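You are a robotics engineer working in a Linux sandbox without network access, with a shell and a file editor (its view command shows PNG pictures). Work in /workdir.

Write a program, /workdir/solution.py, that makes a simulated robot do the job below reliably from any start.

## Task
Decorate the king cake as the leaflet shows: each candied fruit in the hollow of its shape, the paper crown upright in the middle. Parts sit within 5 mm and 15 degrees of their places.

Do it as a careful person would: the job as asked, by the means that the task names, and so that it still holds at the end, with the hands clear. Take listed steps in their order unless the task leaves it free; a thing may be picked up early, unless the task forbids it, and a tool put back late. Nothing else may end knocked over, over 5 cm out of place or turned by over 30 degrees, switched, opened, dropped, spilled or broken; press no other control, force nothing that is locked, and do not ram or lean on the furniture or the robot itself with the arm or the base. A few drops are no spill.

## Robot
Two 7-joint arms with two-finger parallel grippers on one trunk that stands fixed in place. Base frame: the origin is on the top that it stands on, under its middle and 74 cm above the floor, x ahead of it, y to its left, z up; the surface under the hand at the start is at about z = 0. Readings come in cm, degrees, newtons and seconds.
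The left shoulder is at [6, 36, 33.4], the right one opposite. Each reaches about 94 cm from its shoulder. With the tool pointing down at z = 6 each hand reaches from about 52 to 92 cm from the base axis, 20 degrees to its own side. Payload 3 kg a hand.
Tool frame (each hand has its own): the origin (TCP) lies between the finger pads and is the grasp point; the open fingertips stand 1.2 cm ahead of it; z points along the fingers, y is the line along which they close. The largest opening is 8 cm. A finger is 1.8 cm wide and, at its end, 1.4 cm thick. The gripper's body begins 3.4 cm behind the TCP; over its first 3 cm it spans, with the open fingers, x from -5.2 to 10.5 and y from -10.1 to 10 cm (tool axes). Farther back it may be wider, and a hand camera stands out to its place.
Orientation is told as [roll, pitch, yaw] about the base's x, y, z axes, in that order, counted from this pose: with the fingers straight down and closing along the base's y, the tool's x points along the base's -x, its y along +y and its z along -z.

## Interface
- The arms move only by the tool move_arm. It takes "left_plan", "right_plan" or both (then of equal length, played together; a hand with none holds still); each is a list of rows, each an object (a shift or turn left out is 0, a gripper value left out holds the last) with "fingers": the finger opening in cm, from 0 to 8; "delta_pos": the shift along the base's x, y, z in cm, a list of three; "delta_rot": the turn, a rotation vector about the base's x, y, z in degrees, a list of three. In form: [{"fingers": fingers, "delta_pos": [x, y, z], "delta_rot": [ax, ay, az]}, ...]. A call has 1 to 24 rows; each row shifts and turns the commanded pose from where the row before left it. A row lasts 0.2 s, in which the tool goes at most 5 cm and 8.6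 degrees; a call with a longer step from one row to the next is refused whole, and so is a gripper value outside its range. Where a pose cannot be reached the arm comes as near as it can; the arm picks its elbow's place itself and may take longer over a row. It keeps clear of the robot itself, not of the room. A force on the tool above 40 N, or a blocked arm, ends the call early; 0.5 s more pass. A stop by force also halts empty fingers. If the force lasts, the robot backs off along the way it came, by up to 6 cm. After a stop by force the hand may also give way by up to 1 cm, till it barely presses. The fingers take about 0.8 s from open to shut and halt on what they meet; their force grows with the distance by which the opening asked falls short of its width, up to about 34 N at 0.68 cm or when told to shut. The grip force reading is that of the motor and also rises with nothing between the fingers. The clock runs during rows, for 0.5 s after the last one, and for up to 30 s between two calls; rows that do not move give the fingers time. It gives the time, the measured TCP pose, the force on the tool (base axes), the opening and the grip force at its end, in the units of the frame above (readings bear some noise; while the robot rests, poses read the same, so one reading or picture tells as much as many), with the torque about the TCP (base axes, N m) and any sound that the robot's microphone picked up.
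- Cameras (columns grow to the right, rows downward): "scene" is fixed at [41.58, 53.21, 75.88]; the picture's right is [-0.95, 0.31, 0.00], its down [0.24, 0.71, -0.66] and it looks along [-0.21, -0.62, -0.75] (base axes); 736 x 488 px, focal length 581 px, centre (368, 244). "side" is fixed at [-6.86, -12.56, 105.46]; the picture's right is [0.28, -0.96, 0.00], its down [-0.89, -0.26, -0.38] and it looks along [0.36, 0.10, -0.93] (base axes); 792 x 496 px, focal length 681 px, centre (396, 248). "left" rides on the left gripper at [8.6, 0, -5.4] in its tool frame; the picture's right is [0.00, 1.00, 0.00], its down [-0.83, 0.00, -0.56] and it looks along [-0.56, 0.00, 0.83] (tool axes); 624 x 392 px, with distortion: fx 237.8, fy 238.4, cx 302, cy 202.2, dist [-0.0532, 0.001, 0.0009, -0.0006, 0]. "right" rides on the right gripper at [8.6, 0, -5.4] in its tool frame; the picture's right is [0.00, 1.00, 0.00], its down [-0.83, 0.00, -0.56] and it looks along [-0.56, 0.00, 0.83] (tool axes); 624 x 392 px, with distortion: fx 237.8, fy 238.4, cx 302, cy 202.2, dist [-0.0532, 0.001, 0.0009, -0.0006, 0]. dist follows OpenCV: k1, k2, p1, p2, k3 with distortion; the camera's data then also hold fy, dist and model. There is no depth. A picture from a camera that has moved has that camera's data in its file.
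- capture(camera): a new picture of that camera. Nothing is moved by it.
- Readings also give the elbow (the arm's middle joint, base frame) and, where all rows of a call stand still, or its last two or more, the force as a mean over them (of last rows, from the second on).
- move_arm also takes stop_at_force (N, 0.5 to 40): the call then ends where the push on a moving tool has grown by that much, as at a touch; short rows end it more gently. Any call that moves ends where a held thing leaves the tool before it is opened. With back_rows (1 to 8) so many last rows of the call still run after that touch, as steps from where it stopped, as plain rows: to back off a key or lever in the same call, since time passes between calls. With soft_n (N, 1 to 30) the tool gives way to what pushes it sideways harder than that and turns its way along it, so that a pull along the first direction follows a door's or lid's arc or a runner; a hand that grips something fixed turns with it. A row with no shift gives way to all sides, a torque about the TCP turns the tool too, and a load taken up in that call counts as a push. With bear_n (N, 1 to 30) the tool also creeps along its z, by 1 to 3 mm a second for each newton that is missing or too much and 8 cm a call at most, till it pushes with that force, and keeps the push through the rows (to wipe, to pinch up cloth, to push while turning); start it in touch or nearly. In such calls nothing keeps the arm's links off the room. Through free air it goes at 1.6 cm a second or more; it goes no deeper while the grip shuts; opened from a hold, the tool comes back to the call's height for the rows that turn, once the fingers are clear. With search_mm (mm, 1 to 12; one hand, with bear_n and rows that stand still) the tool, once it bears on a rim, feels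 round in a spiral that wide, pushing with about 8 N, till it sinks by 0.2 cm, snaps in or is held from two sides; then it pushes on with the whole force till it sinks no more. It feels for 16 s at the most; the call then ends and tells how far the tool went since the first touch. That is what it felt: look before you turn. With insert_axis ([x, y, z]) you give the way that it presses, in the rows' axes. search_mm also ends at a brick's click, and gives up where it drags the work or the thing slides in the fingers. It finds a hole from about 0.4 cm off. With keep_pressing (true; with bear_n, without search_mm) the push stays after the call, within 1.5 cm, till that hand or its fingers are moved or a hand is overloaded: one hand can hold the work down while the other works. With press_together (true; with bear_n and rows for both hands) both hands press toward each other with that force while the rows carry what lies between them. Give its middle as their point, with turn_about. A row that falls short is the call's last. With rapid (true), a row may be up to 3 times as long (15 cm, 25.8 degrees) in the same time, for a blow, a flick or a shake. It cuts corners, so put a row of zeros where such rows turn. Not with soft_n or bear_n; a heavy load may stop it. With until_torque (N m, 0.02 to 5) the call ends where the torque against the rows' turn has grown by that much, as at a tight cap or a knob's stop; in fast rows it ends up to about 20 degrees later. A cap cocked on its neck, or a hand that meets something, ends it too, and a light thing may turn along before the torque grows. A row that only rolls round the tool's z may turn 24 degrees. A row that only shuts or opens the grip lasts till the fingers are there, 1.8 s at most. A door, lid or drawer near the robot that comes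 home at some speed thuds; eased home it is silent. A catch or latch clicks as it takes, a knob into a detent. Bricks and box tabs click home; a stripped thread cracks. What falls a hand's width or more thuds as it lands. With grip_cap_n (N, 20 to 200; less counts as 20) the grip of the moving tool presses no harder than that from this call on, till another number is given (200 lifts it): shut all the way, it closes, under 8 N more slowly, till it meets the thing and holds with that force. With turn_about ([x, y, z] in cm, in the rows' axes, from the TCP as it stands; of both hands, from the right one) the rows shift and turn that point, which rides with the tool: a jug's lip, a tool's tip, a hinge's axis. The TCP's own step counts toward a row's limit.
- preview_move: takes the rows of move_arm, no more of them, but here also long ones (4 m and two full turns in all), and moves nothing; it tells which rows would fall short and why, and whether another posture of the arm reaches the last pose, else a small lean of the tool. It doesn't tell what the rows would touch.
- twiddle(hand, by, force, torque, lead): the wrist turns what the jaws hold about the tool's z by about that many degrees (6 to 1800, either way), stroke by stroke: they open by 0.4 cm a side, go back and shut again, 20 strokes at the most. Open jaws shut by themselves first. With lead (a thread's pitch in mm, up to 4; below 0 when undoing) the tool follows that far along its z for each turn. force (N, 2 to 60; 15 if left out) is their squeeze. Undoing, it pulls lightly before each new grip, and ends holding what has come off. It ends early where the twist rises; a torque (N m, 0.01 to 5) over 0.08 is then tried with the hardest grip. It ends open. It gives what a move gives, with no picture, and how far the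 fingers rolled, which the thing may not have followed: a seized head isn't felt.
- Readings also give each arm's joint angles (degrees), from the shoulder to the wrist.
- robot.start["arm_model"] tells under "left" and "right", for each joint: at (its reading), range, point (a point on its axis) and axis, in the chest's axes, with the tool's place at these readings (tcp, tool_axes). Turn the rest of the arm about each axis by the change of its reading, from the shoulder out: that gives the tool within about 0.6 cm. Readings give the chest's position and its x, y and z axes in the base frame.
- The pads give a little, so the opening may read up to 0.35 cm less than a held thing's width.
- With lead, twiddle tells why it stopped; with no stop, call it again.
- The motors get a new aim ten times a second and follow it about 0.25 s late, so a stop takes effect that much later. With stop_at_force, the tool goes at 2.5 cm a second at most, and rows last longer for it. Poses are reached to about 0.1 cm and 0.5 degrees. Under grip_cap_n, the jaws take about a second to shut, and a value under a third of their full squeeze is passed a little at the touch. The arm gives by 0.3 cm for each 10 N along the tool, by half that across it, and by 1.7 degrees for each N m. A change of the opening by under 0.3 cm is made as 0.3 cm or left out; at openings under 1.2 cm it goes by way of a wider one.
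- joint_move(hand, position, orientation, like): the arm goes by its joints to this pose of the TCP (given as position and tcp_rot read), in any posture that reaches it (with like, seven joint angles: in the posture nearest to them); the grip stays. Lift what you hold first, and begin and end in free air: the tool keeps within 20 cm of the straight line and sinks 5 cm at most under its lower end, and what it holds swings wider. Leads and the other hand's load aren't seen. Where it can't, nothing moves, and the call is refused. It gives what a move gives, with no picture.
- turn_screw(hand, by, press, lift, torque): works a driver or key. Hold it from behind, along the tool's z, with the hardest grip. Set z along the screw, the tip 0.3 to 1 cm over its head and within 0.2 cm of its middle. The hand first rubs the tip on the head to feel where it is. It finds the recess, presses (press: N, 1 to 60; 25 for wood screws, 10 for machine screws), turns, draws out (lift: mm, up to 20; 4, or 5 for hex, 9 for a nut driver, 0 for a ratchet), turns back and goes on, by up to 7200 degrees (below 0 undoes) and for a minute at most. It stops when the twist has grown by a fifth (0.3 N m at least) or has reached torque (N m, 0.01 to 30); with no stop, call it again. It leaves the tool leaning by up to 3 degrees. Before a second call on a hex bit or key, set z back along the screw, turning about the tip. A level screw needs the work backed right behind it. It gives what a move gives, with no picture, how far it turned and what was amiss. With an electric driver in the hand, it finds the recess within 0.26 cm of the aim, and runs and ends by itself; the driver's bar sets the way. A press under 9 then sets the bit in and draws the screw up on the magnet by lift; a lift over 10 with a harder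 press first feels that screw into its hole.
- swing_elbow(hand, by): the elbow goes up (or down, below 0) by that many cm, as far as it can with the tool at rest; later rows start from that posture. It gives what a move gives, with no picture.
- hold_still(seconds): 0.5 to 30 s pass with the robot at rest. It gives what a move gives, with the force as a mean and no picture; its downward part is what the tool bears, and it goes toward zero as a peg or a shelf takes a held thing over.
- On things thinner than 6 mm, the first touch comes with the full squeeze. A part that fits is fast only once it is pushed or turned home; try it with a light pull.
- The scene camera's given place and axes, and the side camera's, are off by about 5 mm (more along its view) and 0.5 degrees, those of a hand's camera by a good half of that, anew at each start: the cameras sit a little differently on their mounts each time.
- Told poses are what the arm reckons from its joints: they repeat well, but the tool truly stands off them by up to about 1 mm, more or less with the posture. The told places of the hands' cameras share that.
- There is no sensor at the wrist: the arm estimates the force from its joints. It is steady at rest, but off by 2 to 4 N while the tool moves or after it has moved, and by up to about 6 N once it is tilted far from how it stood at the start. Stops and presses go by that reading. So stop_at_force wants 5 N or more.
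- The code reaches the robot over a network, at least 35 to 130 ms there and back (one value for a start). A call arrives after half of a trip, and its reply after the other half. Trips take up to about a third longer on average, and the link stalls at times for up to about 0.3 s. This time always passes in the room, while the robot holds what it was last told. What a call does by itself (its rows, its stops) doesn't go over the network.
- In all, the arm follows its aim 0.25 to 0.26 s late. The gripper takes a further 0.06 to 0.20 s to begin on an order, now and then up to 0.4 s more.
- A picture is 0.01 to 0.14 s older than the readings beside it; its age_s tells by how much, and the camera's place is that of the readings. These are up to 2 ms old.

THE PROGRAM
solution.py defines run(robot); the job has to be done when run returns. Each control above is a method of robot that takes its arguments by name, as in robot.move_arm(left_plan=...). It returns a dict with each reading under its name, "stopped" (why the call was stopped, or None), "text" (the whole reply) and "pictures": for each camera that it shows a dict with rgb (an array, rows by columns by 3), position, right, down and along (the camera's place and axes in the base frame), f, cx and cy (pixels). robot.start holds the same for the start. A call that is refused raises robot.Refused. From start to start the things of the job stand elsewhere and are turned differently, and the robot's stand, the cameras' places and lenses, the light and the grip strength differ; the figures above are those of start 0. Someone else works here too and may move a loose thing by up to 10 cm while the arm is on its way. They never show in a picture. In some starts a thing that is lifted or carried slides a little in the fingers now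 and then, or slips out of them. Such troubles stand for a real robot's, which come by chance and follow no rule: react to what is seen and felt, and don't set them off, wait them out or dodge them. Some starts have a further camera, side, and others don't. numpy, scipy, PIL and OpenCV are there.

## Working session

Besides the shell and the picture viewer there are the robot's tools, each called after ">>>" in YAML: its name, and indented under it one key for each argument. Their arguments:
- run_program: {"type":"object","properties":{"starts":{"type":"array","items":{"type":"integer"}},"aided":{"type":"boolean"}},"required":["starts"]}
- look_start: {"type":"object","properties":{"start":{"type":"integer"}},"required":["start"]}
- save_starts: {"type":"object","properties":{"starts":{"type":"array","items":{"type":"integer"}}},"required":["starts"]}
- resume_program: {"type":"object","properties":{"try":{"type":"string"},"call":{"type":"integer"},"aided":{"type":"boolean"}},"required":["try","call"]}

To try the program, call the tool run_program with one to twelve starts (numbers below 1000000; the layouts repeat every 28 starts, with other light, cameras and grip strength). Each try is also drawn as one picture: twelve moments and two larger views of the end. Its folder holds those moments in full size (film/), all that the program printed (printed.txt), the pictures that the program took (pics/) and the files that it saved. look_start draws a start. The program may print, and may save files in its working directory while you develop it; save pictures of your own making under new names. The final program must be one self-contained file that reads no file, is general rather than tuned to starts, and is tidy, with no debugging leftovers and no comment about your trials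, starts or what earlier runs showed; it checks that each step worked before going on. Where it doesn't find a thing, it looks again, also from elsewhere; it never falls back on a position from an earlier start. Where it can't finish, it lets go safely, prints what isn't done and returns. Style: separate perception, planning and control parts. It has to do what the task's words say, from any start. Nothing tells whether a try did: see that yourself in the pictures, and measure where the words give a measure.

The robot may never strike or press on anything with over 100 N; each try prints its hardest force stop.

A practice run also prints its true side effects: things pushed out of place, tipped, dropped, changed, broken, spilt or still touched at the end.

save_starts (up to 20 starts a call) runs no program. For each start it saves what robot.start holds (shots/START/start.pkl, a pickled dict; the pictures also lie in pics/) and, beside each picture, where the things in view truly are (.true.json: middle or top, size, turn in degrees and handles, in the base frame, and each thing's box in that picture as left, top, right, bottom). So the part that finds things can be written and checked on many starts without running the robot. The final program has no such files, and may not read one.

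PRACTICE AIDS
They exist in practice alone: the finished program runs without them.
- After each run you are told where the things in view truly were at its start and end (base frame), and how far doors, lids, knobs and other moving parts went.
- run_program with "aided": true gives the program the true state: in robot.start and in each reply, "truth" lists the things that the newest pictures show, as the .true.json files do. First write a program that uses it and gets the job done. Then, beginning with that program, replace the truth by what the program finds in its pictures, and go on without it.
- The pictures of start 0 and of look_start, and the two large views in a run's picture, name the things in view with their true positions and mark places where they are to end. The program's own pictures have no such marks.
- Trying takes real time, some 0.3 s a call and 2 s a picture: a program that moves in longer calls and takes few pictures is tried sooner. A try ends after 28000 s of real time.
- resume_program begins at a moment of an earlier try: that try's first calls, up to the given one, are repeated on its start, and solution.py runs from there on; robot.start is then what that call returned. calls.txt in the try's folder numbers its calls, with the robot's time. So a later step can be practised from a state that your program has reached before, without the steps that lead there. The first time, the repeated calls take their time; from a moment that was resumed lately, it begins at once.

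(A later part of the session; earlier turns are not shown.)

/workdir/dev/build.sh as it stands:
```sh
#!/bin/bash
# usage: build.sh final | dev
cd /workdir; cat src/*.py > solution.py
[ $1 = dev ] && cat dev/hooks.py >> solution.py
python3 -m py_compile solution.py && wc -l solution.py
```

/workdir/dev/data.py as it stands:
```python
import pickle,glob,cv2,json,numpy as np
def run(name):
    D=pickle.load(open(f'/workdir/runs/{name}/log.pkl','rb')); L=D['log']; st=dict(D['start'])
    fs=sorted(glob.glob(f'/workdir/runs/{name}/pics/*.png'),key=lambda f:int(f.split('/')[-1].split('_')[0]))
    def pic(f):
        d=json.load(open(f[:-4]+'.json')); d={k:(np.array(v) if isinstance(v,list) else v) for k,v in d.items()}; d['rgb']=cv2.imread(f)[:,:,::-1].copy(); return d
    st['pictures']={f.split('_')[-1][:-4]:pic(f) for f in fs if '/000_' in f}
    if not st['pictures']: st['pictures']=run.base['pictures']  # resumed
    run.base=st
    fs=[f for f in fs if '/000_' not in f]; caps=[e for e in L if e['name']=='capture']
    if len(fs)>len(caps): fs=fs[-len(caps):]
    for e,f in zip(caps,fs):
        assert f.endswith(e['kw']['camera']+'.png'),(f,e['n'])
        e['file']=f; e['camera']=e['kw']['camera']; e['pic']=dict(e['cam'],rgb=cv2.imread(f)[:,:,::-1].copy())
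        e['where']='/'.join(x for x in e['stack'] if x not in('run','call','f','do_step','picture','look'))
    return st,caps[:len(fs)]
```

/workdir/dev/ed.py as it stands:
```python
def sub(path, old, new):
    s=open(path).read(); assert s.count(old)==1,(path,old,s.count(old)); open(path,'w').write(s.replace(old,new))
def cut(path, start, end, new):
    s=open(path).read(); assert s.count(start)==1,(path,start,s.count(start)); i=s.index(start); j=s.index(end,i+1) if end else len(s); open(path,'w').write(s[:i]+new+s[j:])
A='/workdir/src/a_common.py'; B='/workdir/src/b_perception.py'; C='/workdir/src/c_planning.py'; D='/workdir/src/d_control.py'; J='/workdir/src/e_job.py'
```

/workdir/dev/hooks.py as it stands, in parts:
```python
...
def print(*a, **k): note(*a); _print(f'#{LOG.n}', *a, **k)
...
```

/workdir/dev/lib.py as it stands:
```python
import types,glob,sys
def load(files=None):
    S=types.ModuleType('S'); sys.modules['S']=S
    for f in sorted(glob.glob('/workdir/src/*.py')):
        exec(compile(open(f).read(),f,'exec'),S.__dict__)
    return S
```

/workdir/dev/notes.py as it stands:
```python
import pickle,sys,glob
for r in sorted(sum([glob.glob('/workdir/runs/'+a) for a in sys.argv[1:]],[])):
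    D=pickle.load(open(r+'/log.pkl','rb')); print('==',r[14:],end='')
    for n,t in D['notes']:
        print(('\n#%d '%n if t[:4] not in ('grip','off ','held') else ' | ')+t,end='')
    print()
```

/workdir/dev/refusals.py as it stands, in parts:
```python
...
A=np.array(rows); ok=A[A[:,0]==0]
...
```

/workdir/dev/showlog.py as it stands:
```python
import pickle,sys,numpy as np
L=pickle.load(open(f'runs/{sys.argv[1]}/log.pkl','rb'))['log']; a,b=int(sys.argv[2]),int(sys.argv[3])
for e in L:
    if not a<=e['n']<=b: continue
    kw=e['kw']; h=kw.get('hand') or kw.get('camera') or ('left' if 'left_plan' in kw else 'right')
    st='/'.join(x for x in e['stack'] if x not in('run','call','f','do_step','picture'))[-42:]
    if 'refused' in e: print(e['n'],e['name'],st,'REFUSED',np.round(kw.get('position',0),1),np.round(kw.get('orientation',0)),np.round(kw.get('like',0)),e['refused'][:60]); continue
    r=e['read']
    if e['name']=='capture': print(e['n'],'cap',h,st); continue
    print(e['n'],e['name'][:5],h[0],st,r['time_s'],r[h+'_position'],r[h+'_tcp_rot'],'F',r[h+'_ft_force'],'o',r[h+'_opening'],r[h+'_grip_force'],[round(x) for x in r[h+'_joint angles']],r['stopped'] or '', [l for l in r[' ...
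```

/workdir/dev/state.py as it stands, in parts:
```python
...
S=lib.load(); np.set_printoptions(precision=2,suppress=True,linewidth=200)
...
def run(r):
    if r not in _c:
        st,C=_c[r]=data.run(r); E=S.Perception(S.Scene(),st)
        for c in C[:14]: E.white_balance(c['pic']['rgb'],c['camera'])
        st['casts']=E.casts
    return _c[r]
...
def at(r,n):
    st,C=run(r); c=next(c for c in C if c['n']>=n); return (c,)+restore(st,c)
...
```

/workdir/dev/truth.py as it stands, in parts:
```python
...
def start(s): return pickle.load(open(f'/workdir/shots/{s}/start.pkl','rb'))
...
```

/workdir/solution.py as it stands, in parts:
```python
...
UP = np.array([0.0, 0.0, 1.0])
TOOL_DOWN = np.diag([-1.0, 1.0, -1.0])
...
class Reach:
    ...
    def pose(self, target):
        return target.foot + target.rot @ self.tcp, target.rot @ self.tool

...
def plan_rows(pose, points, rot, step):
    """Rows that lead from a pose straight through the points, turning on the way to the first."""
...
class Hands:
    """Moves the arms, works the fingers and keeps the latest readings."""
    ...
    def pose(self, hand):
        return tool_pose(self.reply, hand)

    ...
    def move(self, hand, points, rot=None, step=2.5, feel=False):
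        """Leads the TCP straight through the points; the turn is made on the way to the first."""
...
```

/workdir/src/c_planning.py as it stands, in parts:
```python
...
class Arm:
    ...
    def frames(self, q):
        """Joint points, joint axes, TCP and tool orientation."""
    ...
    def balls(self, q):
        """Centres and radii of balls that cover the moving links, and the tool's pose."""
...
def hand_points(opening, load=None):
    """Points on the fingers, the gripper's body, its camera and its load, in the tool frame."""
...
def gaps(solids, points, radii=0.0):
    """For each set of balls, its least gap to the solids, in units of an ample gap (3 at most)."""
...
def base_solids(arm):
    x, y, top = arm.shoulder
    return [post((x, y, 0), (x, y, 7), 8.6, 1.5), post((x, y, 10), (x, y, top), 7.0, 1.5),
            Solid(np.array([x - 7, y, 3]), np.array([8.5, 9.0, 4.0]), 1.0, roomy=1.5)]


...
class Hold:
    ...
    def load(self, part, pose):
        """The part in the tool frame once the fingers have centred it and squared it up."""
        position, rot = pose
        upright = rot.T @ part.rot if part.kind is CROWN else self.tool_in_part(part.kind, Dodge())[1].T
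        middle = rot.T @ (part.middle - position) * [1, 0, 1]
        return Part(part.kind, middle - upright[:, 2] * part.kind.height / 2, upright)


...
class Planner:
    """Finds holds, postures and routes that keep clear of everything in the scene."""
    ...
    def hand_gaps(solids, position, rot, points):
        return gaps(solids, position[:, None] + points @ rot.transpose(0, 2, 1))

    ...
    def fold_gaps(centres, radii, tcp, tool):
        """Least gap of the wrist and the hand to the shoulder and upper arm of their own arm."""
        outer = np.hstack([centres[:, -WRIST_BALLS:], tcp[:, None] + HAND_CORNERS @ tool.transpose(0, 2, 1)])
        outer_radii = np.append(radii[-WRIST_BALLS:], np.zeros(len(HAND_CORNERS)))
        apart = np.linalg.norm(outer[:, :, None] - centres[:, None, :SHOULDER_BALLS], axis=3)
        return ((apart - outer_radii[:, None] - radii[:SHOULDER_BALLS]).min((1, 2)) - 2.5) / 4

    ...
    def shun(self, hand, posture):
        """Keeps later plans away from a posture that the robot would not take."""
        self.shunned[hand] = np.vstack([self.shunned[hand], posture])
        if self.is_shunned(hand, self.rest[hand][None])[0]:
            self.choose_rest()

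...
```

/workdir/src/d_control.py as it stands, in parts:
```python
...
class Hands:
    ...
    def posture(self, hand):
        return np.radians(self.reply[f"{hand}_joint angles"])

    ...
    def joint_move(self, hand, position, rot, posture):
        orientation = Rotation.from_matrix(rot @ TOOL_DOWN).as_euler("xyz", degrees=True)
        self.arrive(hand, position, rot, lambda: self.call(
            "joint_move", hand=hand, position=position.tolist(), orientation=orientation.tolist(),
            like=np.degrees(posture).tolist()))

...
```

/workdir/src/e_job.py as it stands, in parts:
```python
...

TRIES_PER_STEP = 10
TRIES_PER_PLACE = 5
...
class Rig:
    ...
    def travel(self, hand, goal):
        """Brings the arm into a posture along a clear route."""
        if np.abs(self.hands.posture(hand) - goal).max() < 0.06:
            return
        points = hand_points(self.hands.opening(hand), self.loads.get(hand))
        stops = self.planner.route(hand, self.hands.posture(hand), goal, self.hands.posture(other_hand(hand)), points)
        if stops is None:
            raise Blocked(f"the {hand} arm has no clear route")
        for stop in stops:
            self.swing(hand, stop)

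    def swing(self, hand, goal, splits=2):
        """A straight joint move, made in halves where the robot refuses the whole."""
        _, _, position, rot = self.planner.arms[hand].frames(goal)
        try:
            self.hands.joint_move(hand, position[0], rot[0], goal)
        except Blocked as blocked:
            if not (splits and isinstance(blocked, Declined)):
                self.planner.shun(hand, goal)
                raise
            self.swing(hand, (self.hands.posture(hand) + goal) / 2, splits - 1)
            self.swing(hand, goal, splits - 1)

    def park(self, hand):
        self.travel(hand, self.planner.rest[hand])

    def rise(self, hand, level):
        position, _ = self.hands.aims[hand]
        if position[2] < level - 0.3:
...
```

View /workdir/runs/034_start74/film.png

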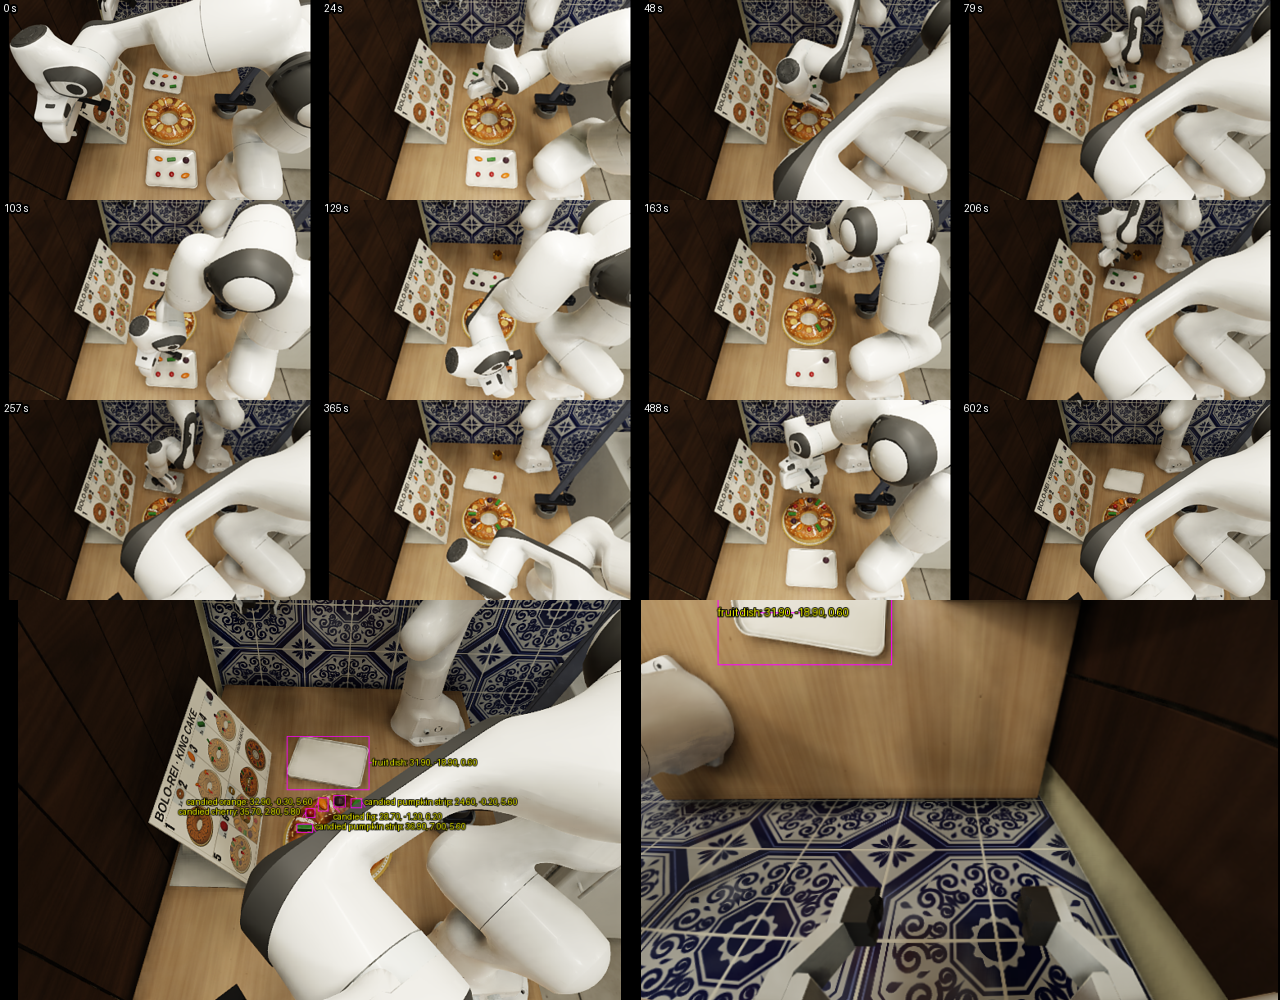

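```bash
cd /workdir/dev; cat refusals.py | head -40; cat > /tmp/rf.py <<'EOF'
from state import *
import pickle
r='034_start74'; st,C=run(r); L=pickle.load(open(f'/workdir/runs/{r}/log.pkl','rb'))['log']
c,sc,E,v=at(r,199); P=S.Planner(st,sc); A=P.arms['left']; print('shoulder',A.shoulder, np.degrees(A.low),np.degrees(A.high))
for e in L:
    if 200<=e['n']<=250 or 304<=e['n']<=312:
        if e['name']=='joint_move':
            q=np.radians(e['kw']['like'])[None]; ce,ra,tcp,tool=A.balls(q)
            print(e['n'],e['kw']['hand'][0],'REF' if 'refused' in e else 'ok ',np.round(e['kw']['position'],1),np.round(e['kw']['orientation']),np.round(e['kw']['like']),'fold %.2f'%P.fold_gaps(ce,ra,tcp,tool)[0],'base %.2f'%S.gaps(S.base_solids(A),ce[:,7:],ra[7:])[0],'hand %.2f'%P.hand_gaps(S.base_solids(A),tcp,tool,S.hand_points(4))[0], '' if 'refused' in e else np.round(e['read']['left_joint angles']))
EOF
OMP_NUM_THREADS=1 PYTHONPATH=.:$PYTHONPATH python3 /tmp/rf.py
```

```text
import pickle,sys,numpy as np
sys.path.insert(0,'dev'); import lib; S=lib.load()
np.set_printoptions(precision=0,suppress=True,linewidth=200)
import glob
rows=[]
for r in sorted(sum([glob.glob('runs/'+a) for a in sys.argv[1:]],[])):
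    try: D=pickle.load(open(r+'/log.pkl','rb')); L=D['log']; st=D['start']; arms={h:S.Arm(st,h) for h in S.HANDS}
    except Exception as e: continue
    last=st
    for e in L:
        if e['name']=='joint_move':
            h=e['kw']['hand']; o=S.other_hand(h)
            q0=np.array(last[h+'_joint angles']); q1=np.array(e['kw']['like']); qo=np.array(last[o+'_joint angles'])
            way=np.radians(np.linspace(q0,q1,20))
            c,rad,tcp,tool=arms[h].balls(way); co,ro,_,_=arms[o].balls(np.radians(qo))
            g=(np.linalg.norm(c[:,:,None]-co[0][None,None],axis=3)-rad[:,None]-ro)
            i=np.unravel_index(g.argmin(),g.shape)
            P=np.concatenate([c,tcp[:,None]+S.HAND_CORNERS@tool.transpose(0,2,1)],1); R=np.append(rad,np.zeros(5))
            pole=[ (s.distance(P.copy())-R) for s in S.room_solids(S.Scene())[1:4]]; base=[(s.distance(P.copy())-R) for s in S.base_solids(arms[o])]
            pm=min(p.min() for p in pole); bm=min(b.min() for b in base)
            ref='refused' in e
            miss=0 if ref else np.linalg.norm(np.array(e['read'][h+'_position'])-e['kw']['position'])
            dq=0 if ref else np.abs(np.array(e['read'][h+'_joint angles'])-q1).max()
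            rows.append((ref,g.min(),pm,bm,S.Planner.fold_gaps(c,rad,tcp,tool).min()))
            if ref or miss>.5 or dq>8: print(r[5:],e['n'],'REF' if ref else 'miss %.1f dq %.0f'%(miss,dq),h[0],q0,'->',q1,'tcp',tcp[0],tcp[-1],'gap %.1f'%g.min(),[int(x) for x in i],'pole %.1f base %.1f'%(pm,bm),'fold %.1f'%rows[-1][-1])
        if 'read' in e: last=e['read']
A=np.array(rows); ok=A[A[:,0]==0]
print(len(A),'accepted: smallest gaps',*[np.sort(ok[:,k])[:10].round(1).tolist() for k in (1,2,3,4)],sep='\n')
shoulder [ 6.   36.   33.39] [-164.  -99. -164.    6. -164.  -33. -209.] [164.  99. 164. 174. 164. 179. 119.]
201 r ok  [ 50. -36.  36.] [  0.   0. -90.] [-37. -24.  33. 135.  14.  66.  78.] fold 5.53 base 3.00 hand 3.00 [-40. -35.  -0. 148.   0.  67.  90.]
203 l ok  [29.8 54.  36.1] [33. -6. 94.] [-52. -30.  23. 141. -10.  94.  63.] fold 4.15 base 3.00 hand 3.00 [-50. -30.  22. 141. -10.  94.  64.]
204 l REF [21.2 27.2 10.6] [ -0.  30. -45.] [-84.  47.  99. 172. -54.  73.  30.] fold 0.49 base 3.00 hand 1.87 
205 l ok  [24.1 46.1 13.7] [57. 34. 45.] [-67.   9.  60. 156. -32.  84.  47.] fold 1.43 base 3.00 hand 3.00 [-62.   8.  56. 156. -32.  83.  47.]
206 l REF [21.2 27.2 10.6] [ -0.  30. -45.] [-84.  47.  99. 172. -54.  73.  30.] fold 0.49 base 3.00 hand 1.87 
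207 l ok  [21.1 37.1  9.1] [28. 49. -2.] [-73.  27.  77. 164. -43.  78.  38.] fold 0.99 base 3.00 hand 2.00 [-72.  25.  78. 164. -41.  77.  37.]
208 l REF [21.2 27.2 10.6] [ -0.  30. -45.] [-84.  47.  99. 172. -54.  73.  30.] fold 0.49 base 3.00 hand 1.87 
211 l REF [21.2 27.1 10.6] [ -0.  30. -63.] [-77.  59.  95. 172. -65.  86.  26.] fold 0.47 base 3.00 hand 2.20 
212 l REF [21.3 32.9 11.3] [  9.  43. -37.] [-84.  42.  96. 168. -51.  85.  30.] fold 0.45 base 3.00 hand 1.68 
213 l ok  [21.2 35.2 11.9] [ 17.  47. -20.] [-87.  34.  97. 167. -44.  84.  32.] fold 0.25 base 3.00 hand 1.70 [-87.  34.  97. 167. -44.  84.  32.]
214 l REF [21.3 32.9 11.3] [  9.  43. -37.] [-84.  42.  96. 168. -51.  85.  30.] fold 0.45 base 3.00 hand 1.68 
216 l ok  [31.6 51.2 19.7] [64. 40.  7.] [ -1.  -5.   4. 160. -58.  83.  24.] fold 2.67 base 3.00 hand 3.00 [ -1.  -5.   4. 159. -57.  83.  24.]
217 l REF [21.2 27.2 10.6] [ -0.  30. -45.] [ 97. -49. -82. 171. -56.  76.  31.] fold 0.52 base 3.00 hand 1.87 
218 l ok  [32.4 42.8 19.4] [ 40.  26. -12.] [ 48. -27. -39. 165. -57.  79.  28.] fold 1.00 base 3.00 hand 3.00 [ 45. -26. -36. 165. -56.  78.  27.]
219 l REF [21.2 27.2 10.6] [ -0.  30. -45.] [ 97. -49. -82. 171. -56.  76.  31.] fold 0.52 base 3.00 hand 1.87 
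220 l ok  [29.6 35.3 15.4] [ 22.  25. -26.] [ 71. -38. -59. 168. -56.  77.  29.] fold 0.74 base 3.00 hand 3.00 [ 67. -35. -56. 169. -54.  74.  27.]
221 l REF [21.2 27.2 10.6] [ -0.  30. -45.] [ 97. -49. -82. 171. -56.  76.  31.] fold 0.52 base 3.00 hand 1.87 
223 l REF [21.2 27.1 10.6] [ -0.  30. -75.] [107. -83. -91. 172. -77. 111.  25.] fold 0.46 base 3.00 hand 2.85 
224 l REF [26.8 32.  14.3] [ 12.  28. -47.] [ 87. -59. -73. 170. -65.  92.  26.] fold 0.66 base 3.00 hand 3.00 
225 l ok  [28.5 33.8 15.4] [ 17.  26. -35.] [ 77. -47. -64. 169. -59.  83.  27.] fold 0.59 base 3.00 hand 3.00 [ 74. -43. -61. 170. -57.  79.  24.]
226 l REF [26.8 32.  14.3] [ 12.  28. -47.] [ 87. -59. -73. 170. -65.  92.  26.] fold 0.66 base 3.00 hand 3.00 
228 l ok  [38.9 46.6 32.4] [121.  36.  26.] [-56.  31.  76. 149. -84. 150.  32.] fold 2.83 base 3.00 hand 3.00 [-54.  27.  74. 150. -82. 145.  31.]
229 l REF [21.2 27.1 10.6] [ -0.  30. -72.] [-74.  75.  91. 171. -74. 103.  25.] fold 0.46 base 3.00 hand 2.65 
230 l ok  [31.1 41.4 14.9] [ 55.  60. -30.] [-64.  51.  83. 161. -78. 124.  28.] fold 1.90 base 3.00 hand 3.00 [-63.  48.  82. 161. -77. 122.  28.]
231 l REF [21.2 27.1 10.6] [ -0.  30. -72.] [-74.  75.  91. 171. -74. 103.  25.] fold 0.46 base 3.00 hand 2.65 
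232 l REF [25.8 34.9 10.7] [ 18.  49. -60.] [-69.  62.  87. 166. -76. 112.  26.] fold 1.19 base 3.00 hand 2.61 
234 l ok  [23.8 57.1 24. ] [85. 19. 30.] [  3.  -9.  -9. 166. -65.  97.  51.] fold 0.89 base 3.00 hand 3.00 [  1.  -9.  -7. 166. -64.  97.  51.]
235 l REF [21.4 27.4 10.6] [-0. 42. 30.] [  70.  -67. -100.  171.  -52.   72.   73.] fold 0.52 base 3.00 hand 2.73 
236 l ok  [25.1 50.2 17.4] [40.  8. 36.] [ 36. -38. -54. 169. -58.  84.  62.] fold 1.03 base 3.00 hand 3.00 [ 35. -38. -53. 169. -58.  84.  62.]
237 l REF [21.4 27.4 10.6] [-0. 42. 30.] [  70.  -67. -100.  171.  -52.   72.   73.] fold 0.52 base 3.00 hand 2.73 
238 l ok  [25.3 40.3 12.7] [17. 20. 36.] [ 52. -52. -77. 170. -55.  78.  68.] fold 0.72 base 3.00 hand 3.00 [ 50. -48. -74. 171. -52.  74.  65.]
239 l REF [21.4 27.4 10.6] [-0. 42. 30.] [  70.  -67. -100.  171.  -52.   72.   73.] fold 0.52 base 3.00 hand 2.73 
240 l REF [21.2 27.1 10.6] [ -0.  30. -63.] [103. -63. -86. 171. -67.  90.  27.] fold 0.51 base 3.00 hand 2.19 
241 l REF [24.4 33.2 11.8] [ 10.  26. -13.] [ 77. -55. -80. 171. -59.  82.  46.] fold 0.57 base 3.00 hand 2.24 
242 l ok  [25.1 36.6 12.3] [14. 24. 12.] [ 64. -51. -77. 171. -56.  78.  56.] fold 0.61 base 3.00 hand 2.42 [ 62. -47. -74. 171. -53.  74.  53.]
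243 l REF [24.4 33.2 11.8] [ 10.  26. -13.] [ 77. -55. -80. 171. -59.  82.  46.] fold 0.57 base 3.00 hand 2.24 
245 l REF [37.2 27.9 10.2] [ 19.   8. -90.] [ 81. -14. -77. 167. -98.  22.   5.] fold 1.17 base 3.00 hand 3.00 
246 l REF [34.7 34.9 10.7] [ 15.   8. -34.] [ 71. -31. -75. 169. -75.  48.  29.] fold 0.87 base 3.00 hand 3.00 
247 l REF [30.4 36.6 11.2] [13. 14. -9.] [ 66. -39. -74. 170. -64.  62.  41.] fold 0.72 base 3.00 hand 3.00 
249 l ok  [35.3  3.4 21.4] [ 5. -4. 28.] [ 63.  -7. -14. 144.  -9.  46.  84.] fold 5.43 base 3.00 hand 3.00 [ 63.  -7. -13. 144. -10.  46.  84.]
250 l ok  [ 25.8 -21.1  10.6] [-0. 10. 30.] [ 62.  28.   7. 116.  12.  35.  89.] fold 6.80 base 3.00 hand 3.00 [ 62.  28.   7. 116.  12.  35.  89.]
306 l ok  [43.8 10.  16.1] [  17.   30. -139.] [ 63.   1. -28. 150. -82.  23. -33.] fold 4.50 base 3.00 hand 3.00 [ 35.   0.  -1. 150. -82.  24. -34.]
307 l ok  [21.3 27.3 10.6] [  7.   0. 120.] [  79.    2.  -64.  163. -161.  -22.  -62.] fold 0.10 base 2.75 hand 3.00 [  74.    1.  -58.  163. -163.  -22.  -60.]
```

```bash
cd /workdir; sed -n 200,212p runs/034_start74/calls.txt | cut -c1-200; dev/build.sh final; cat >> solution.py <<'EOF'

def run(robot):
    h = Hands(robot)
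    def goal(p, o): return np.array(p), Rotation.from_euler("xyz", o, degrees=True).as_matrix() @ TOOL_DOWN
    print(robot.start['left_position'], robot.start['left_joint angles'])
    for p, o in (([21.2, 27.2, 10.6], [0, 30, -45]), ([21.2, 27.2, 10.6], [0, 42, 0]), ([21.2, 27.2, 10.6], [0, 42, 30]), ([21.2, 27.2, 10.6], [0, 30, -20])):
        p, R = goal(p, o)
        rows = plan_rows(h.pose('left'), [p, p - 8.4 * UP], R, 2.5)
        print(o, len(rows), robot.preview_move(left_plan=rows)['text'][:700])
    p, R = goal([21.2, 27.2, 10.6], [0, 30, -45])
    try: h.move('left', [p], R)
    except Mishap as m: print(m)
    print(h.reply['text'][:900])
EOF
```

```text
200 267.1 s capture
201 273.5 s joint_move
202 274.7 s move_arm
203 276.3 s joint_move
204 278.2 s joint_move
205 279.8 s joint_move
206 280.9 s move_arm
207 284.1 s move_arm
208 285.4 s joint_move
209 286.3 s move_arm
210 292.5 s joint_move
211 294.7 s joint_move
212 296.2 s joint_move
2019 solution.py
```

>>> resume_program:
  try: "034_start74"
  call: 205

```text
start 74: the program ran to its end; ended at 282 s after 5 calls; force stops 0; side effects: none; picture: runs/035_start74/film.png
truly, at the start (base frame, cm): candied orange middle [21.6, 33.6, 1.2], turned 17.0 degrees; candied cherry middle [25.8, -21.1, 1.4], turned -25.0 degrees; candied pumpkin strip middle [27.4, 27.2, 1.1], turned 9.0 degrees; candied fig middle [38.3, -17.0, 1.8], turned -35.0 degrees; candied orange middle [31.4, -22.3, 1.2], turned 10.0 degrees; candied cherry middle [32.8, 33.7, 1.4], turned 19.0 degrees; candied pumpkin strip middle [26.9, -14.5, 1.1], turned 13.0 degrees; candied fig middle [21.1, 27.2, 1.8], turned -15.0 degrees; candied orange middle [32.9, 27.0, 1.2], turned -16.0 degrees; candied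 cherry middle [27.2, 33.5, 1.4], turned -2.0 degrees; candied pumpkin strip middle [37.1, -23.4, 1.1], turned -34.0 degrees; candied fig middle [32.8, -15.7, 1.8], turned 6.0 degrees; paper crown middle [24.2, -39.5, 2.0], turned -84.0 degrees; leaflet middle [57.8, -0.4, 13.3], turned -89.0 degrees; fruit dish middle [31.9, -18.9, 0.6], turned -101.0 degrees
truly, at the end (base frame, cm): candied orange middle [20.5, 6.9, 5.6], turned 0.0 degrees; candied cherry middle [25.8, -21.1, 1.4], turned -25.0 degrees; candied pumpkin strip middle [24.6, 14.0, 5.6], turned -60.0 degrees; candied fig middle [28.7, -1.2, 6.2], turned -4.0 degrees; candied orange middle [32.9, -0.3, 5.6], turned 120.0 degrees; candied cherry middle [32.8, 33.7, 1.4], turned 19.0 degrees; candied pumpkin strip middle [24.6, -0.2, 5.6], turned 60.0 degrees; candied fig middle [21.1, 27.2, 1.8], turned -15.0 degrees; candied orange middle [32.9, 14.0, 5.6], turned -119.0 degrees; candied cherry middle [27.2, 33.5, 1.4], turned -2.0 degrees; candied pumpkin strip middle [36.9, 7.0, 5.6], turned 1.0 degrees; candied fig middle [35.9, 11.0, 6.2], turned 82.0 degrees; paper crown middle [24.2, -39.5, 2.0], turned -84.0 degrees; fruit dish middle [27.2, 30.3, 0.6], turned -90.0 degrees; king cake middle [28.7, 7.0, 2.8], turned -90.0 degrees; fruit dish middle [31.9, -18.9, 0.6], turned -101.0 degrees
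[21.18, 37.13, 9.09] [-71.9, 24.8, 77.3, 164.2, -41.2, 76.7, 36.7]
[0, 30, -45] 11 every row is in reach
[0, 42, 0] 9 every row is in reach
[0, 42, 30] 14 every row is in reach
[0, 30, -20] 9 every row is in reach
time_s: 282.0
left_position: [21.13, 27.2, 10.72]
left_tcp_rot: [-0.1, 30.3, -44.7]
left_ft_force: [0.8, 1.3, 0.4]
left_moment: [-0.19, 0.03, -0.06]
left_opening: 4.12
left_grip_force: 0.1
left_joint angles: [-89.5, 34.8, 108.3, 173.0, -44.1, 64.3, 22.6]
left_elbow: [13.99, 51.81, 60.82]
right_position: [50.05, -35.98, 35.97]
right_tcp_rot: [0.0, 0.1, -90.1]
right_ft_force: [-1.0, 0.3, 1.5]
right_moment: [-0.03, -0.14, 0.08]
right_opening: 3.41
right_grip_force: 0.1
right_joint angles: [-35.2, -23.5, 31.9, 135.2, 13.5, 65.7, 79.0]
right_elbow: [3.51, -28.89, 65.22]
left joints allow a turn about the tool's z of: [0.0, -100.0]
chest position: [0.01, -0.0, 33.39]
chest axes: [[1.0, 0.0, 0.0], [0.0, 1.0, 0.0], [0.0, 0.0, 1.0]]
```

```bash
cd /workdir/dev; python3 - <<'EOF'
from ed import *
cut(J,'''        for stop in stops:
            self.swing(hand, stop)
''','''    def park(self, hand):''','''        for stop in stops:
            try:
                self.swing(hand, stop)
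            except Blocked:
                self.planner.shun(hand, stop)
                raise

    def swing(self, hand, goal, splits=2):
        """A straight joint move. What the robot refuses is made in halves, and at last along a straight line."""
        _, _, position, rot = self.planner.arms[hand].frames(goal)
        try:
            self.hands.joint_move(hand, position[0], rot[0], goal)
        except Declined:
            if splits:
                self.swing(hand, (self.hands.posture(hand) + goal) / 2, splits - 1)
                self.swing(hand, goal, splits - 1)
            else:
                self.hands.move(hand, position, rot[0])

''')
sub(J,'TRIES_PER_STEP = 10','TRIES_PER_STEP = 14')
EOF
cd /workdir; python3 dev/resume.py 034_start74 200
```

```text
2086 solution.py
```

>>> resume_program:
  try: "034_start74"
  call: 200
  aided: true

```text
start 74: the program ran to its end; ended at 635 s after 217 calls; force stops 0; side effects: none; picture: runs/036_start74/film.png
truly, at the start (base frame, cm): candied orange middle [21.6, 33.6, 1.2], turned 17.0 degrees; candied cherry middle [25.8, -21.1, 1.4], turned -25.0 degrees; candied pumpkin strip middle [27.4, 27.2, 1.1], turned 9.0 degrees; candied fig middle [38.3, -17.0, 1.8], turned -35.0 degrees; candied orange middle [31.4, -22.3, 1.2], turned 10.0 degrees; candied cherry middle [32.8, 33.7, 1.4], turned 19.0 degrees; candied pumpkin strip middle [26.9, -14.5, 1.1], turned 13.0 degrees; candied fig middle [21.1, 27.2, 1.8], turned -15.0 degrees; candied orange middle [32.9, 27.0, 1.2], turned -16.0 degrees; candied cherry middle [27.2, 33.5, 1.4], turned -2.0 degrees; candied pumpkin strip middle [37.1, -23.4, 1.1], turned -34.0 degrees; candied fig middle [32.8, -15.7, 1.8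], turned 6.0 degrees; paper crown middle [24.2, -39.5, 2.0], turned -84.0 degrees; leaflet middle [57.8, -0.4, 13.3], turned -89.0 degrees; fruit dish middle [31.9, -18.9, 0.6], turned -101.0 degrees
truly, at the end (base frame, cm): candied orange middle [20.5, 6.9, 5.6], turned 0.0 degrees; candied cherry middle [35.7, 2.7, 5.8], turned -24.0 degrees; candied pumpkin strip middle [24.6, 14.0, 5.6], turned -60.0 degrees; candied fig middle [28.7, -1.2, 6.2], turned -4.0 degrees; candied orange middle [32.9, -0.3, 5.6], turned 120.0 degrees; candied cherry middle [21.6, 2.9, 5.8], turned -42.0 degrees; candied pumpkin strip middle [24.6, -0.2, 5.6], turned 60.0 degrees; candied fig middle [21.6, 11.0, 6.2], turned -61.0 degrees; candied orange middle [32.9, 14.0, 5.6], turned -119.0 degrees; candied cherry middle [28.7, 15.2, 5.8], turned -46.0 degrees; candied pumpkin strip middle [36.9, 7.0, 5.6], turned 1.0 degrees; candied fig middle [35.9, 11.0, 6.2], turned 82.0 degrees; paper crown middle [28.8, 6.9, 2.4], turned 176.0 degrees; leaflet middle [52.0, 84.0, 13.3], turned -90.0 degrees; fruit dish middle [31.9, -18.9, 0.6], turned -101.0 degrees
#13 Trying again: the left hand did not get there: it fell short.
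#25 Trying again: the left hand did not get there: it fell short.
#35 Trying again: the left hand did not get there: it fell short.
#44 Trying again: the left hand did not get there: it fell short.
#54 Trying again: the left hand did not get there: it fell short.
#68 Trying again: the left hand did not get there: it fell short.
#73 Trying again: the left hand did not get there: it fell short.
#217 The cake is decorated.
```

```bash
cd /workdir; python3 dev/showlog.py 036_start74 1 30 | cut -c1-230; cd dev; python3 notes.py 036_start74 | cut -c1-150 | head -24
```

```text
1 joint r ick_up/park/travel/swing/joint_move/arrive 274.4 [50.05, -36.03, 36.0] [0.0, 0.2, -90.1] F [0.5, 0.0, 0.4] o 3.41 0.1 [-35, -24, 32, 135, 14, 66, 79]  
2 move_ l decorate/carry_out/pick_up/set_fingers 275.6 [33.53, 59.14, 36.08] [0.0, 0.2, 130.2] F [2.9, 0.9, -0.2] o 4.12 0.2 [-40, -35, 0, 148, 0, 67, 90]  
3 joint l out/pick_up/travel/swing/joint_move/arrive 277.2 [29.89, 54.02, 36.19] [33.3, -6.5, 93.5] F [0.6, 0.2, 0.6] o 4.12 0.0 [-50, -30, 22, 141, -10, 94, 64]  
4 joint_move out/pick_up/travel/swing/joint_move/arrive REFUSED [21.2 27.2 10.6] [ -0.  30. -45.] [-84.  47.  99. 172. -54.  73.  30.] it found no way there; nothing moved
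5 joint l ck_up/travel/swing/swing/joint_move/arrive 279.2 [24.12, 46.1, 13.69] [56.9, 34.0, 44.8] F [-1.1, -0.3, 1.3] o 4.12 0.0 [-62, 7, 56, 156, -31, 83, 46]  
6 joint_move ck_up/travel/swing/swing/joint_move/arrive REFUSED [21.2 27.2 10.6] [ -0.  30. -45.] [-84.  47.  99. 172. -54.  73.  30.] it found no way there; nothing moved
7 joint l travel/swing/swing/swing/joint_move/arrive 280.7 [21.17, 37.1, 9.09] [27.8, 48.7, -2.0] F [0.0, 2.2, 0.9] o 4.12 0.1 [-72, 24, 77, 164, -41, 76, 37]  
8 joint_move travel/swing/swing/swing/joint_move/arrive REFUSED [21.2 27.2 10.6] [ -0.  30. -45.] [-84.  47.  99. 172. -54.  73.  30.] it found no way there; nothing moved
9 move_ l travel/swing/swing/swing/move/arrive/drive 282.8 [21.28, 27.17, 10.65] [0.1, 30.2, -44.9] F [0.4, 2.2, 1.3] o 4.12 0.0 [-89, 34, 108, 173, -44, 64, 22]  
10 cap left decorate/carry_out/pick_up/sight/look
11 move_ l corate/carry_out/pick_up/move/arrive/drive 284.7 [21.28, 27.23, 5.16] [-0.1, 30.1, -44.8] F [2.2, 0.5, 0.1] o 4.12 0.1 [-55, 7, 81, 174, -25, 38, 8]  
12 cap left decorate/carry_out/pick_up/sight/look
13 move_ l corate/carry_out/pick_up/move/arrive/drive 285.9 [21.27, 27.22, 5.04] [-0.1, 30.0, -44.8] F [3.3, -0.4, 0.4] o 4.12 0.0 [-53, 7, 79, 174, -26, 37, 8]  
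14 move_ l decorate/recover/rise/move/arrive/drive 287.7 [21.27, 27.24, 12.65] [-0.2, 30.0, -45.0] F [0.8, 0.8, 0.2] o 4.12 0.1 [-98, 36, 119, 174, -39, 67, 19]  
15 move_ l decorate/carry_out/pick_up/set_fingers 291.1 [21.25, 27.22, 12.63] [-0.3, 30.1, -45.0] F [0.8, 1.0, 0.2] o 4.12 0.1 [-97, 36, 119, 173, -39, 67, 19]  
16 joint_move out/pick_up/travel/swing/joint_move/arrive REFUSED [21.2 27.1 10.6] [ -0.  30. -63.] [-77.  59.  95. 172. -65.  87.  26.] it found no way there; nothing moved
17 joint_move ck_up/travel/swing/swing/joint_move/arrive REFUSED [21.4 27.4 12.4] [ -0.  30. -54.] [-87.  47. 107. 172. -52.  77.  22.] it found no way there; nothing moved
18 joint l travel/swing/swing/swing/joint_move/arrive 292.4 [21.33, 27.33, 12.73] [-0.4, 29.9, -49.5] F [0.8, -0.5, 1.3] o 4.12 0.1 [-92, 43, 112, 173, -46, 73, 22]  
19 joint_move travel/swing/swing/swing/joint_move/arrive REFUSED [21.4 27.4 12.4] [ -0.  30. -54.] [-87.  47. 107. 172. -52.  77.  22.] it found no way there; nothing moved
20 move_ l travel/swing/swing/swing/move/arrive/drive 293.3 [21.4, 27.42, 12.38] [-0.4, 30.0, -54.0] F [3.7, 1.3, 0.2] o 4.12 0.1 [-90, 42, 111, 173, -48, 73, 19]  
21 joint_move ck_up/travel/swing/swing/joint_move/arrive REFUSED [21.2 27.1 10.6] [ -0.  30. -63.] [-77.  59.  95. 172. -65.  87.  26.] it found no way there; nothing moved
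22 joint_move travel/swing/swing/swing/joint_move/arrive REFUSED [21.4 27.4 11.8] [ -0.  30. -58.] [-84.  51. 103. 172. -57.  80.  23.] it found no way there; nothing moved
23 move_ l travel/swing/swing/swing/move/arrive/drive 294.4 [21.39, 27.34, 11.89] [-0.5, 30.0, -58.5] F [1.3, 2.0, 0.2] o 4.12 0.1 [-90, 38, 113, 174, -48, 70, 15]  
24 joint_move travel/swing/swing/swing/joint_move/arrive REFUSED [21.2 27.1 10.6] [ -0.  30. -63.] [-77.  59.  95. 172. -65.  87.  26.] it found no way there; nothing moved
25 move_ l travel/swing/swing/swing/move/arrive/drive 295.3 [21.38, 27.35, 11.6] [-0.4, 30.0, -59.5] F [1.1, 1.0, -0.1] o 4.12 0.1 [-89, 38, 113, 174, -48, 69, 15]  
26 move_ l decorate/recover/rise/move/arrive/drive 296.2 [21.36, 27.33, 12.54] [-0.5, 29.9, -59.5] F [1.4, 2.0, 1.5] o 4.12 0.1 [-91, 40, 115, 174, -47, 72, 15]  
27 joint_move out/pick_up/travel/swing/joint_move/arrive REFUSED [24.2 40.8 11. ] [ 12.  61. -51.] [-58.   8.  75. 167. -47.  75.   3.] it found no way there; nothing moved
28 joint_move ck_up/travel/swing/swing/joint_move/arrive REFUSED [20.9 33.7  9.5] [ -2.  48. -63.] [-74.  24.  95. 170. -47.  73.   9.] it found no way there; nothing moved
29 joint_move travel/swing/swing/swing/joint_move/arrive REFUSED [20.6 30.3 10.5] [ -2.  39. -62.] [-83.  32. 105. 172. -47.  72.  12.] it found no way there; nothing moved
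30 move_ l travel/swing/swing/swing/move/arrive/drive 300.1 [20.65, 30.31, 10.55] [-1.8, 39.2, -62.0] F [0.2, 1.0, -0.8] o 4.12 0.0 [-84, 31, 107, 172, -46, 71, 11]  
== 036_start74
#0 fig l+30 c13 [21.16 27.24]
#13 Trying again: the left hand did not get there: it fell short.
#14 fig l+30 c17 [21.14 27.25]
#25 Trying again: the left hand did not get there: it fell short.
#26 fig l+30 c18 [21.14 27.25]
#35 Trying again: the left hand did not get there: it fell short.
#36 fig l+30 c19 [21.14 27.25]
#44 Trying again: the left hand did not get there: it fell short.
#44 fig>spot l+42 c19 [21.14 27.25]
#54 Trying again: the left hand did not get there: it fell short.
#55 fig>spot l+30 c22 [21.1  27.19]
#68 Trying again: the left hand did not get there: it fell short.
#69 fig l+0 c45 [21.06 27.14]
#73 Trying again: the left hand did not get there: it fell short.
#74 fig>spot l-10 c56 [21.06 27.14] | grip 2.64 9.1N | off [-0.08 -0.13  0.  ] 0
#97 fig r+10 c2 [ 33.65 -18.18] | grip 2.6 6.9N | off [-0.1  -0.06  0.  ] 0
#117 cherry l+10 c3 [ 25.83 -21.01] | grip 1.98 6.7N | off [-0.07  0.    0.  ] 0
#136 cherry l+20 c4 [32.66 33.72] | grip 1.95 5.7N | off [0.   0.04 0.  ] 0
#154 cherry l+30 c6 [27.23 33.49] | grip 1.95 7.8N | off [0.   0.04 0.  ] 0
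#174 paper >spot r+42 c8 [ 24.32 -39.61] | grip 5.42 3.1N | off [ 0.06 -0.01  0.  ] 0
#194 paper  l+30 c11 [28.8  31.94] | grip 5.42 2.6N | off [-0.04  0.03  0.  ] 0
#217 The cake is decorated.
```

```bash
cd /workdir/dev; cat > /tmp/q4.py <<'EOF'
import pickle,glob,numpy as np
rows=[];short=[]
for r in sorted(glob.glob('/workdir/runs/0[23]*')):
    try: D=pickle.load(open(r+'/log.pkl','rb')); L=D['log']
    except Exception: continue
    for e in L:
        if e['name']=='joint_move':
            rows.append(('refused' in e,*e['kw']['like']))
            if 'refused' in e and e['kw']['like'][3]<166: print(r[14:],e['n'],e['kw']['hand'][0],np.round(e['kw']['like']),np.round(e['kw']['position']))
A=np.array(rows)
for lo,hi in ((0,150),(150,160),(160,164),(164,166),(166,168),(168,169),(169,170),(170,171),(171,175)):
    m=(A[:,4]>=lo)&(A[:,4]<hi); t=np.abs(A[:,3])>60
    print(lo,hi,'plain',(m&~t).sum(),A[m&~t,0].sum(),'twisted',(m&t).sum(),A[m&t,0].sum())
EOF
python3 /tmp/q4.py; cat feas.py
```

```text
021_start79 301 r [-18.  28.  65. 139.  66.  27. -21.] [36.  6. 15.]
032_start74 219 l [ 76.  13. -34. 145. -67.   3. -21.] [39.  0. 12.]
032_start74 221 l [ 76.  13. -34. 145. -67.   3. -21.] [39.  0. 12.]
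036_start74 85 l [109.  12. -75. 143. -80.   0.   9.] [44.  2. 19.]
036_start74 87 l [109.  12. -75. 143. -80.   0.   9.] [44.  2. 19.]
0 150 plain 1671 2.0 twisted 11 3.0
150 160 plain 329 0.0 twisted 6 0.0
160 164 plain 193 0.0 twisted 9 0.0
164 166 plain 116 0.0 twisted 4 0.0
166 168 plain 76 0.0 twisted 9 5.0
168 169 plain 47 0.0 twisted 8 4.0
169 170 plain 26 0.0 twisted 4 1.0
170 171 plain 11 0.0 twisted 14 11.0
171 175 plain 38 0.0 twisted 53 51.0
import sys,time,itertools; sys.path.insert(0,'dev')
import lib,truth,numpy as np
S=lib.load(); np.set_printoptions(precision=1,suppress=True,linewidth=200)
for s in map(int,sys.argv[1:]):
    t0=time.time(); sc=truth.true_scene(S,truth.things(s),truth.CAKE.get(s)); P=S.Planner(truth.start(s),sc)
    P.choose_rest(); P.shun("left",np.radians([67.4,-64.6,-97.5,171.3,-51.4,78.4,63.6])); out=[]; q=dict(P.rest)
    for k in S.LEAFLET_STEPS:
        while sc.empty_seats(k):
            t=None
            if len(out)>40: break
            for t in P.options(sc.loose_parts(k),sc.empty_seats(k),q):
                h=t.pick.hold; o=S.other_hand(h.hand)
                r0=P.route(h.hand,q[h.hand],t.pick.posture,P.rest[o],S.hand_points(t.pick.opening))
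                rt=r0 and P.route(h.hand,t.pick.posture,t.place.posture,P.rest[o],S.hand_points(t.pick.opening,h.load(t.part,t.pick.pose(t.part))))
                if rt: break
                out.append('x')
            if t is None: out.append('NONE'); break
            if t.seat not in sc.seats: out.append('SPOT-'+t.part.kind.name[:3])
            if not P.route(o,q[o],P.rest[o],q[h.hand],S.hand_points(3)): out.append('NOPARK')
            q[o]=P.rest[o]
            out.append(f"{h.hand[0]}{h.lean_degrees:+d}{'E' if h.by_ends else ''}:{t.cost:.0f}"+''.join('' if r and len(r)==1 else c+str(len(r) if r else 'X') for c,r in (('a',r0),('/',rt))))
            out[-1]+='(f%.1f)'%(t.place.tcp[2]-t.pick.tcp[2]) if k is S.CROWN else ''; t.part.foot=t.seat.foot; t.part.rot=t.seat.rot; q[h.hand]=t.place.posture
        out.append('|')
    print(s,' '.join(out),'%.0fs'%(time.time()-t0),flush=True)
```

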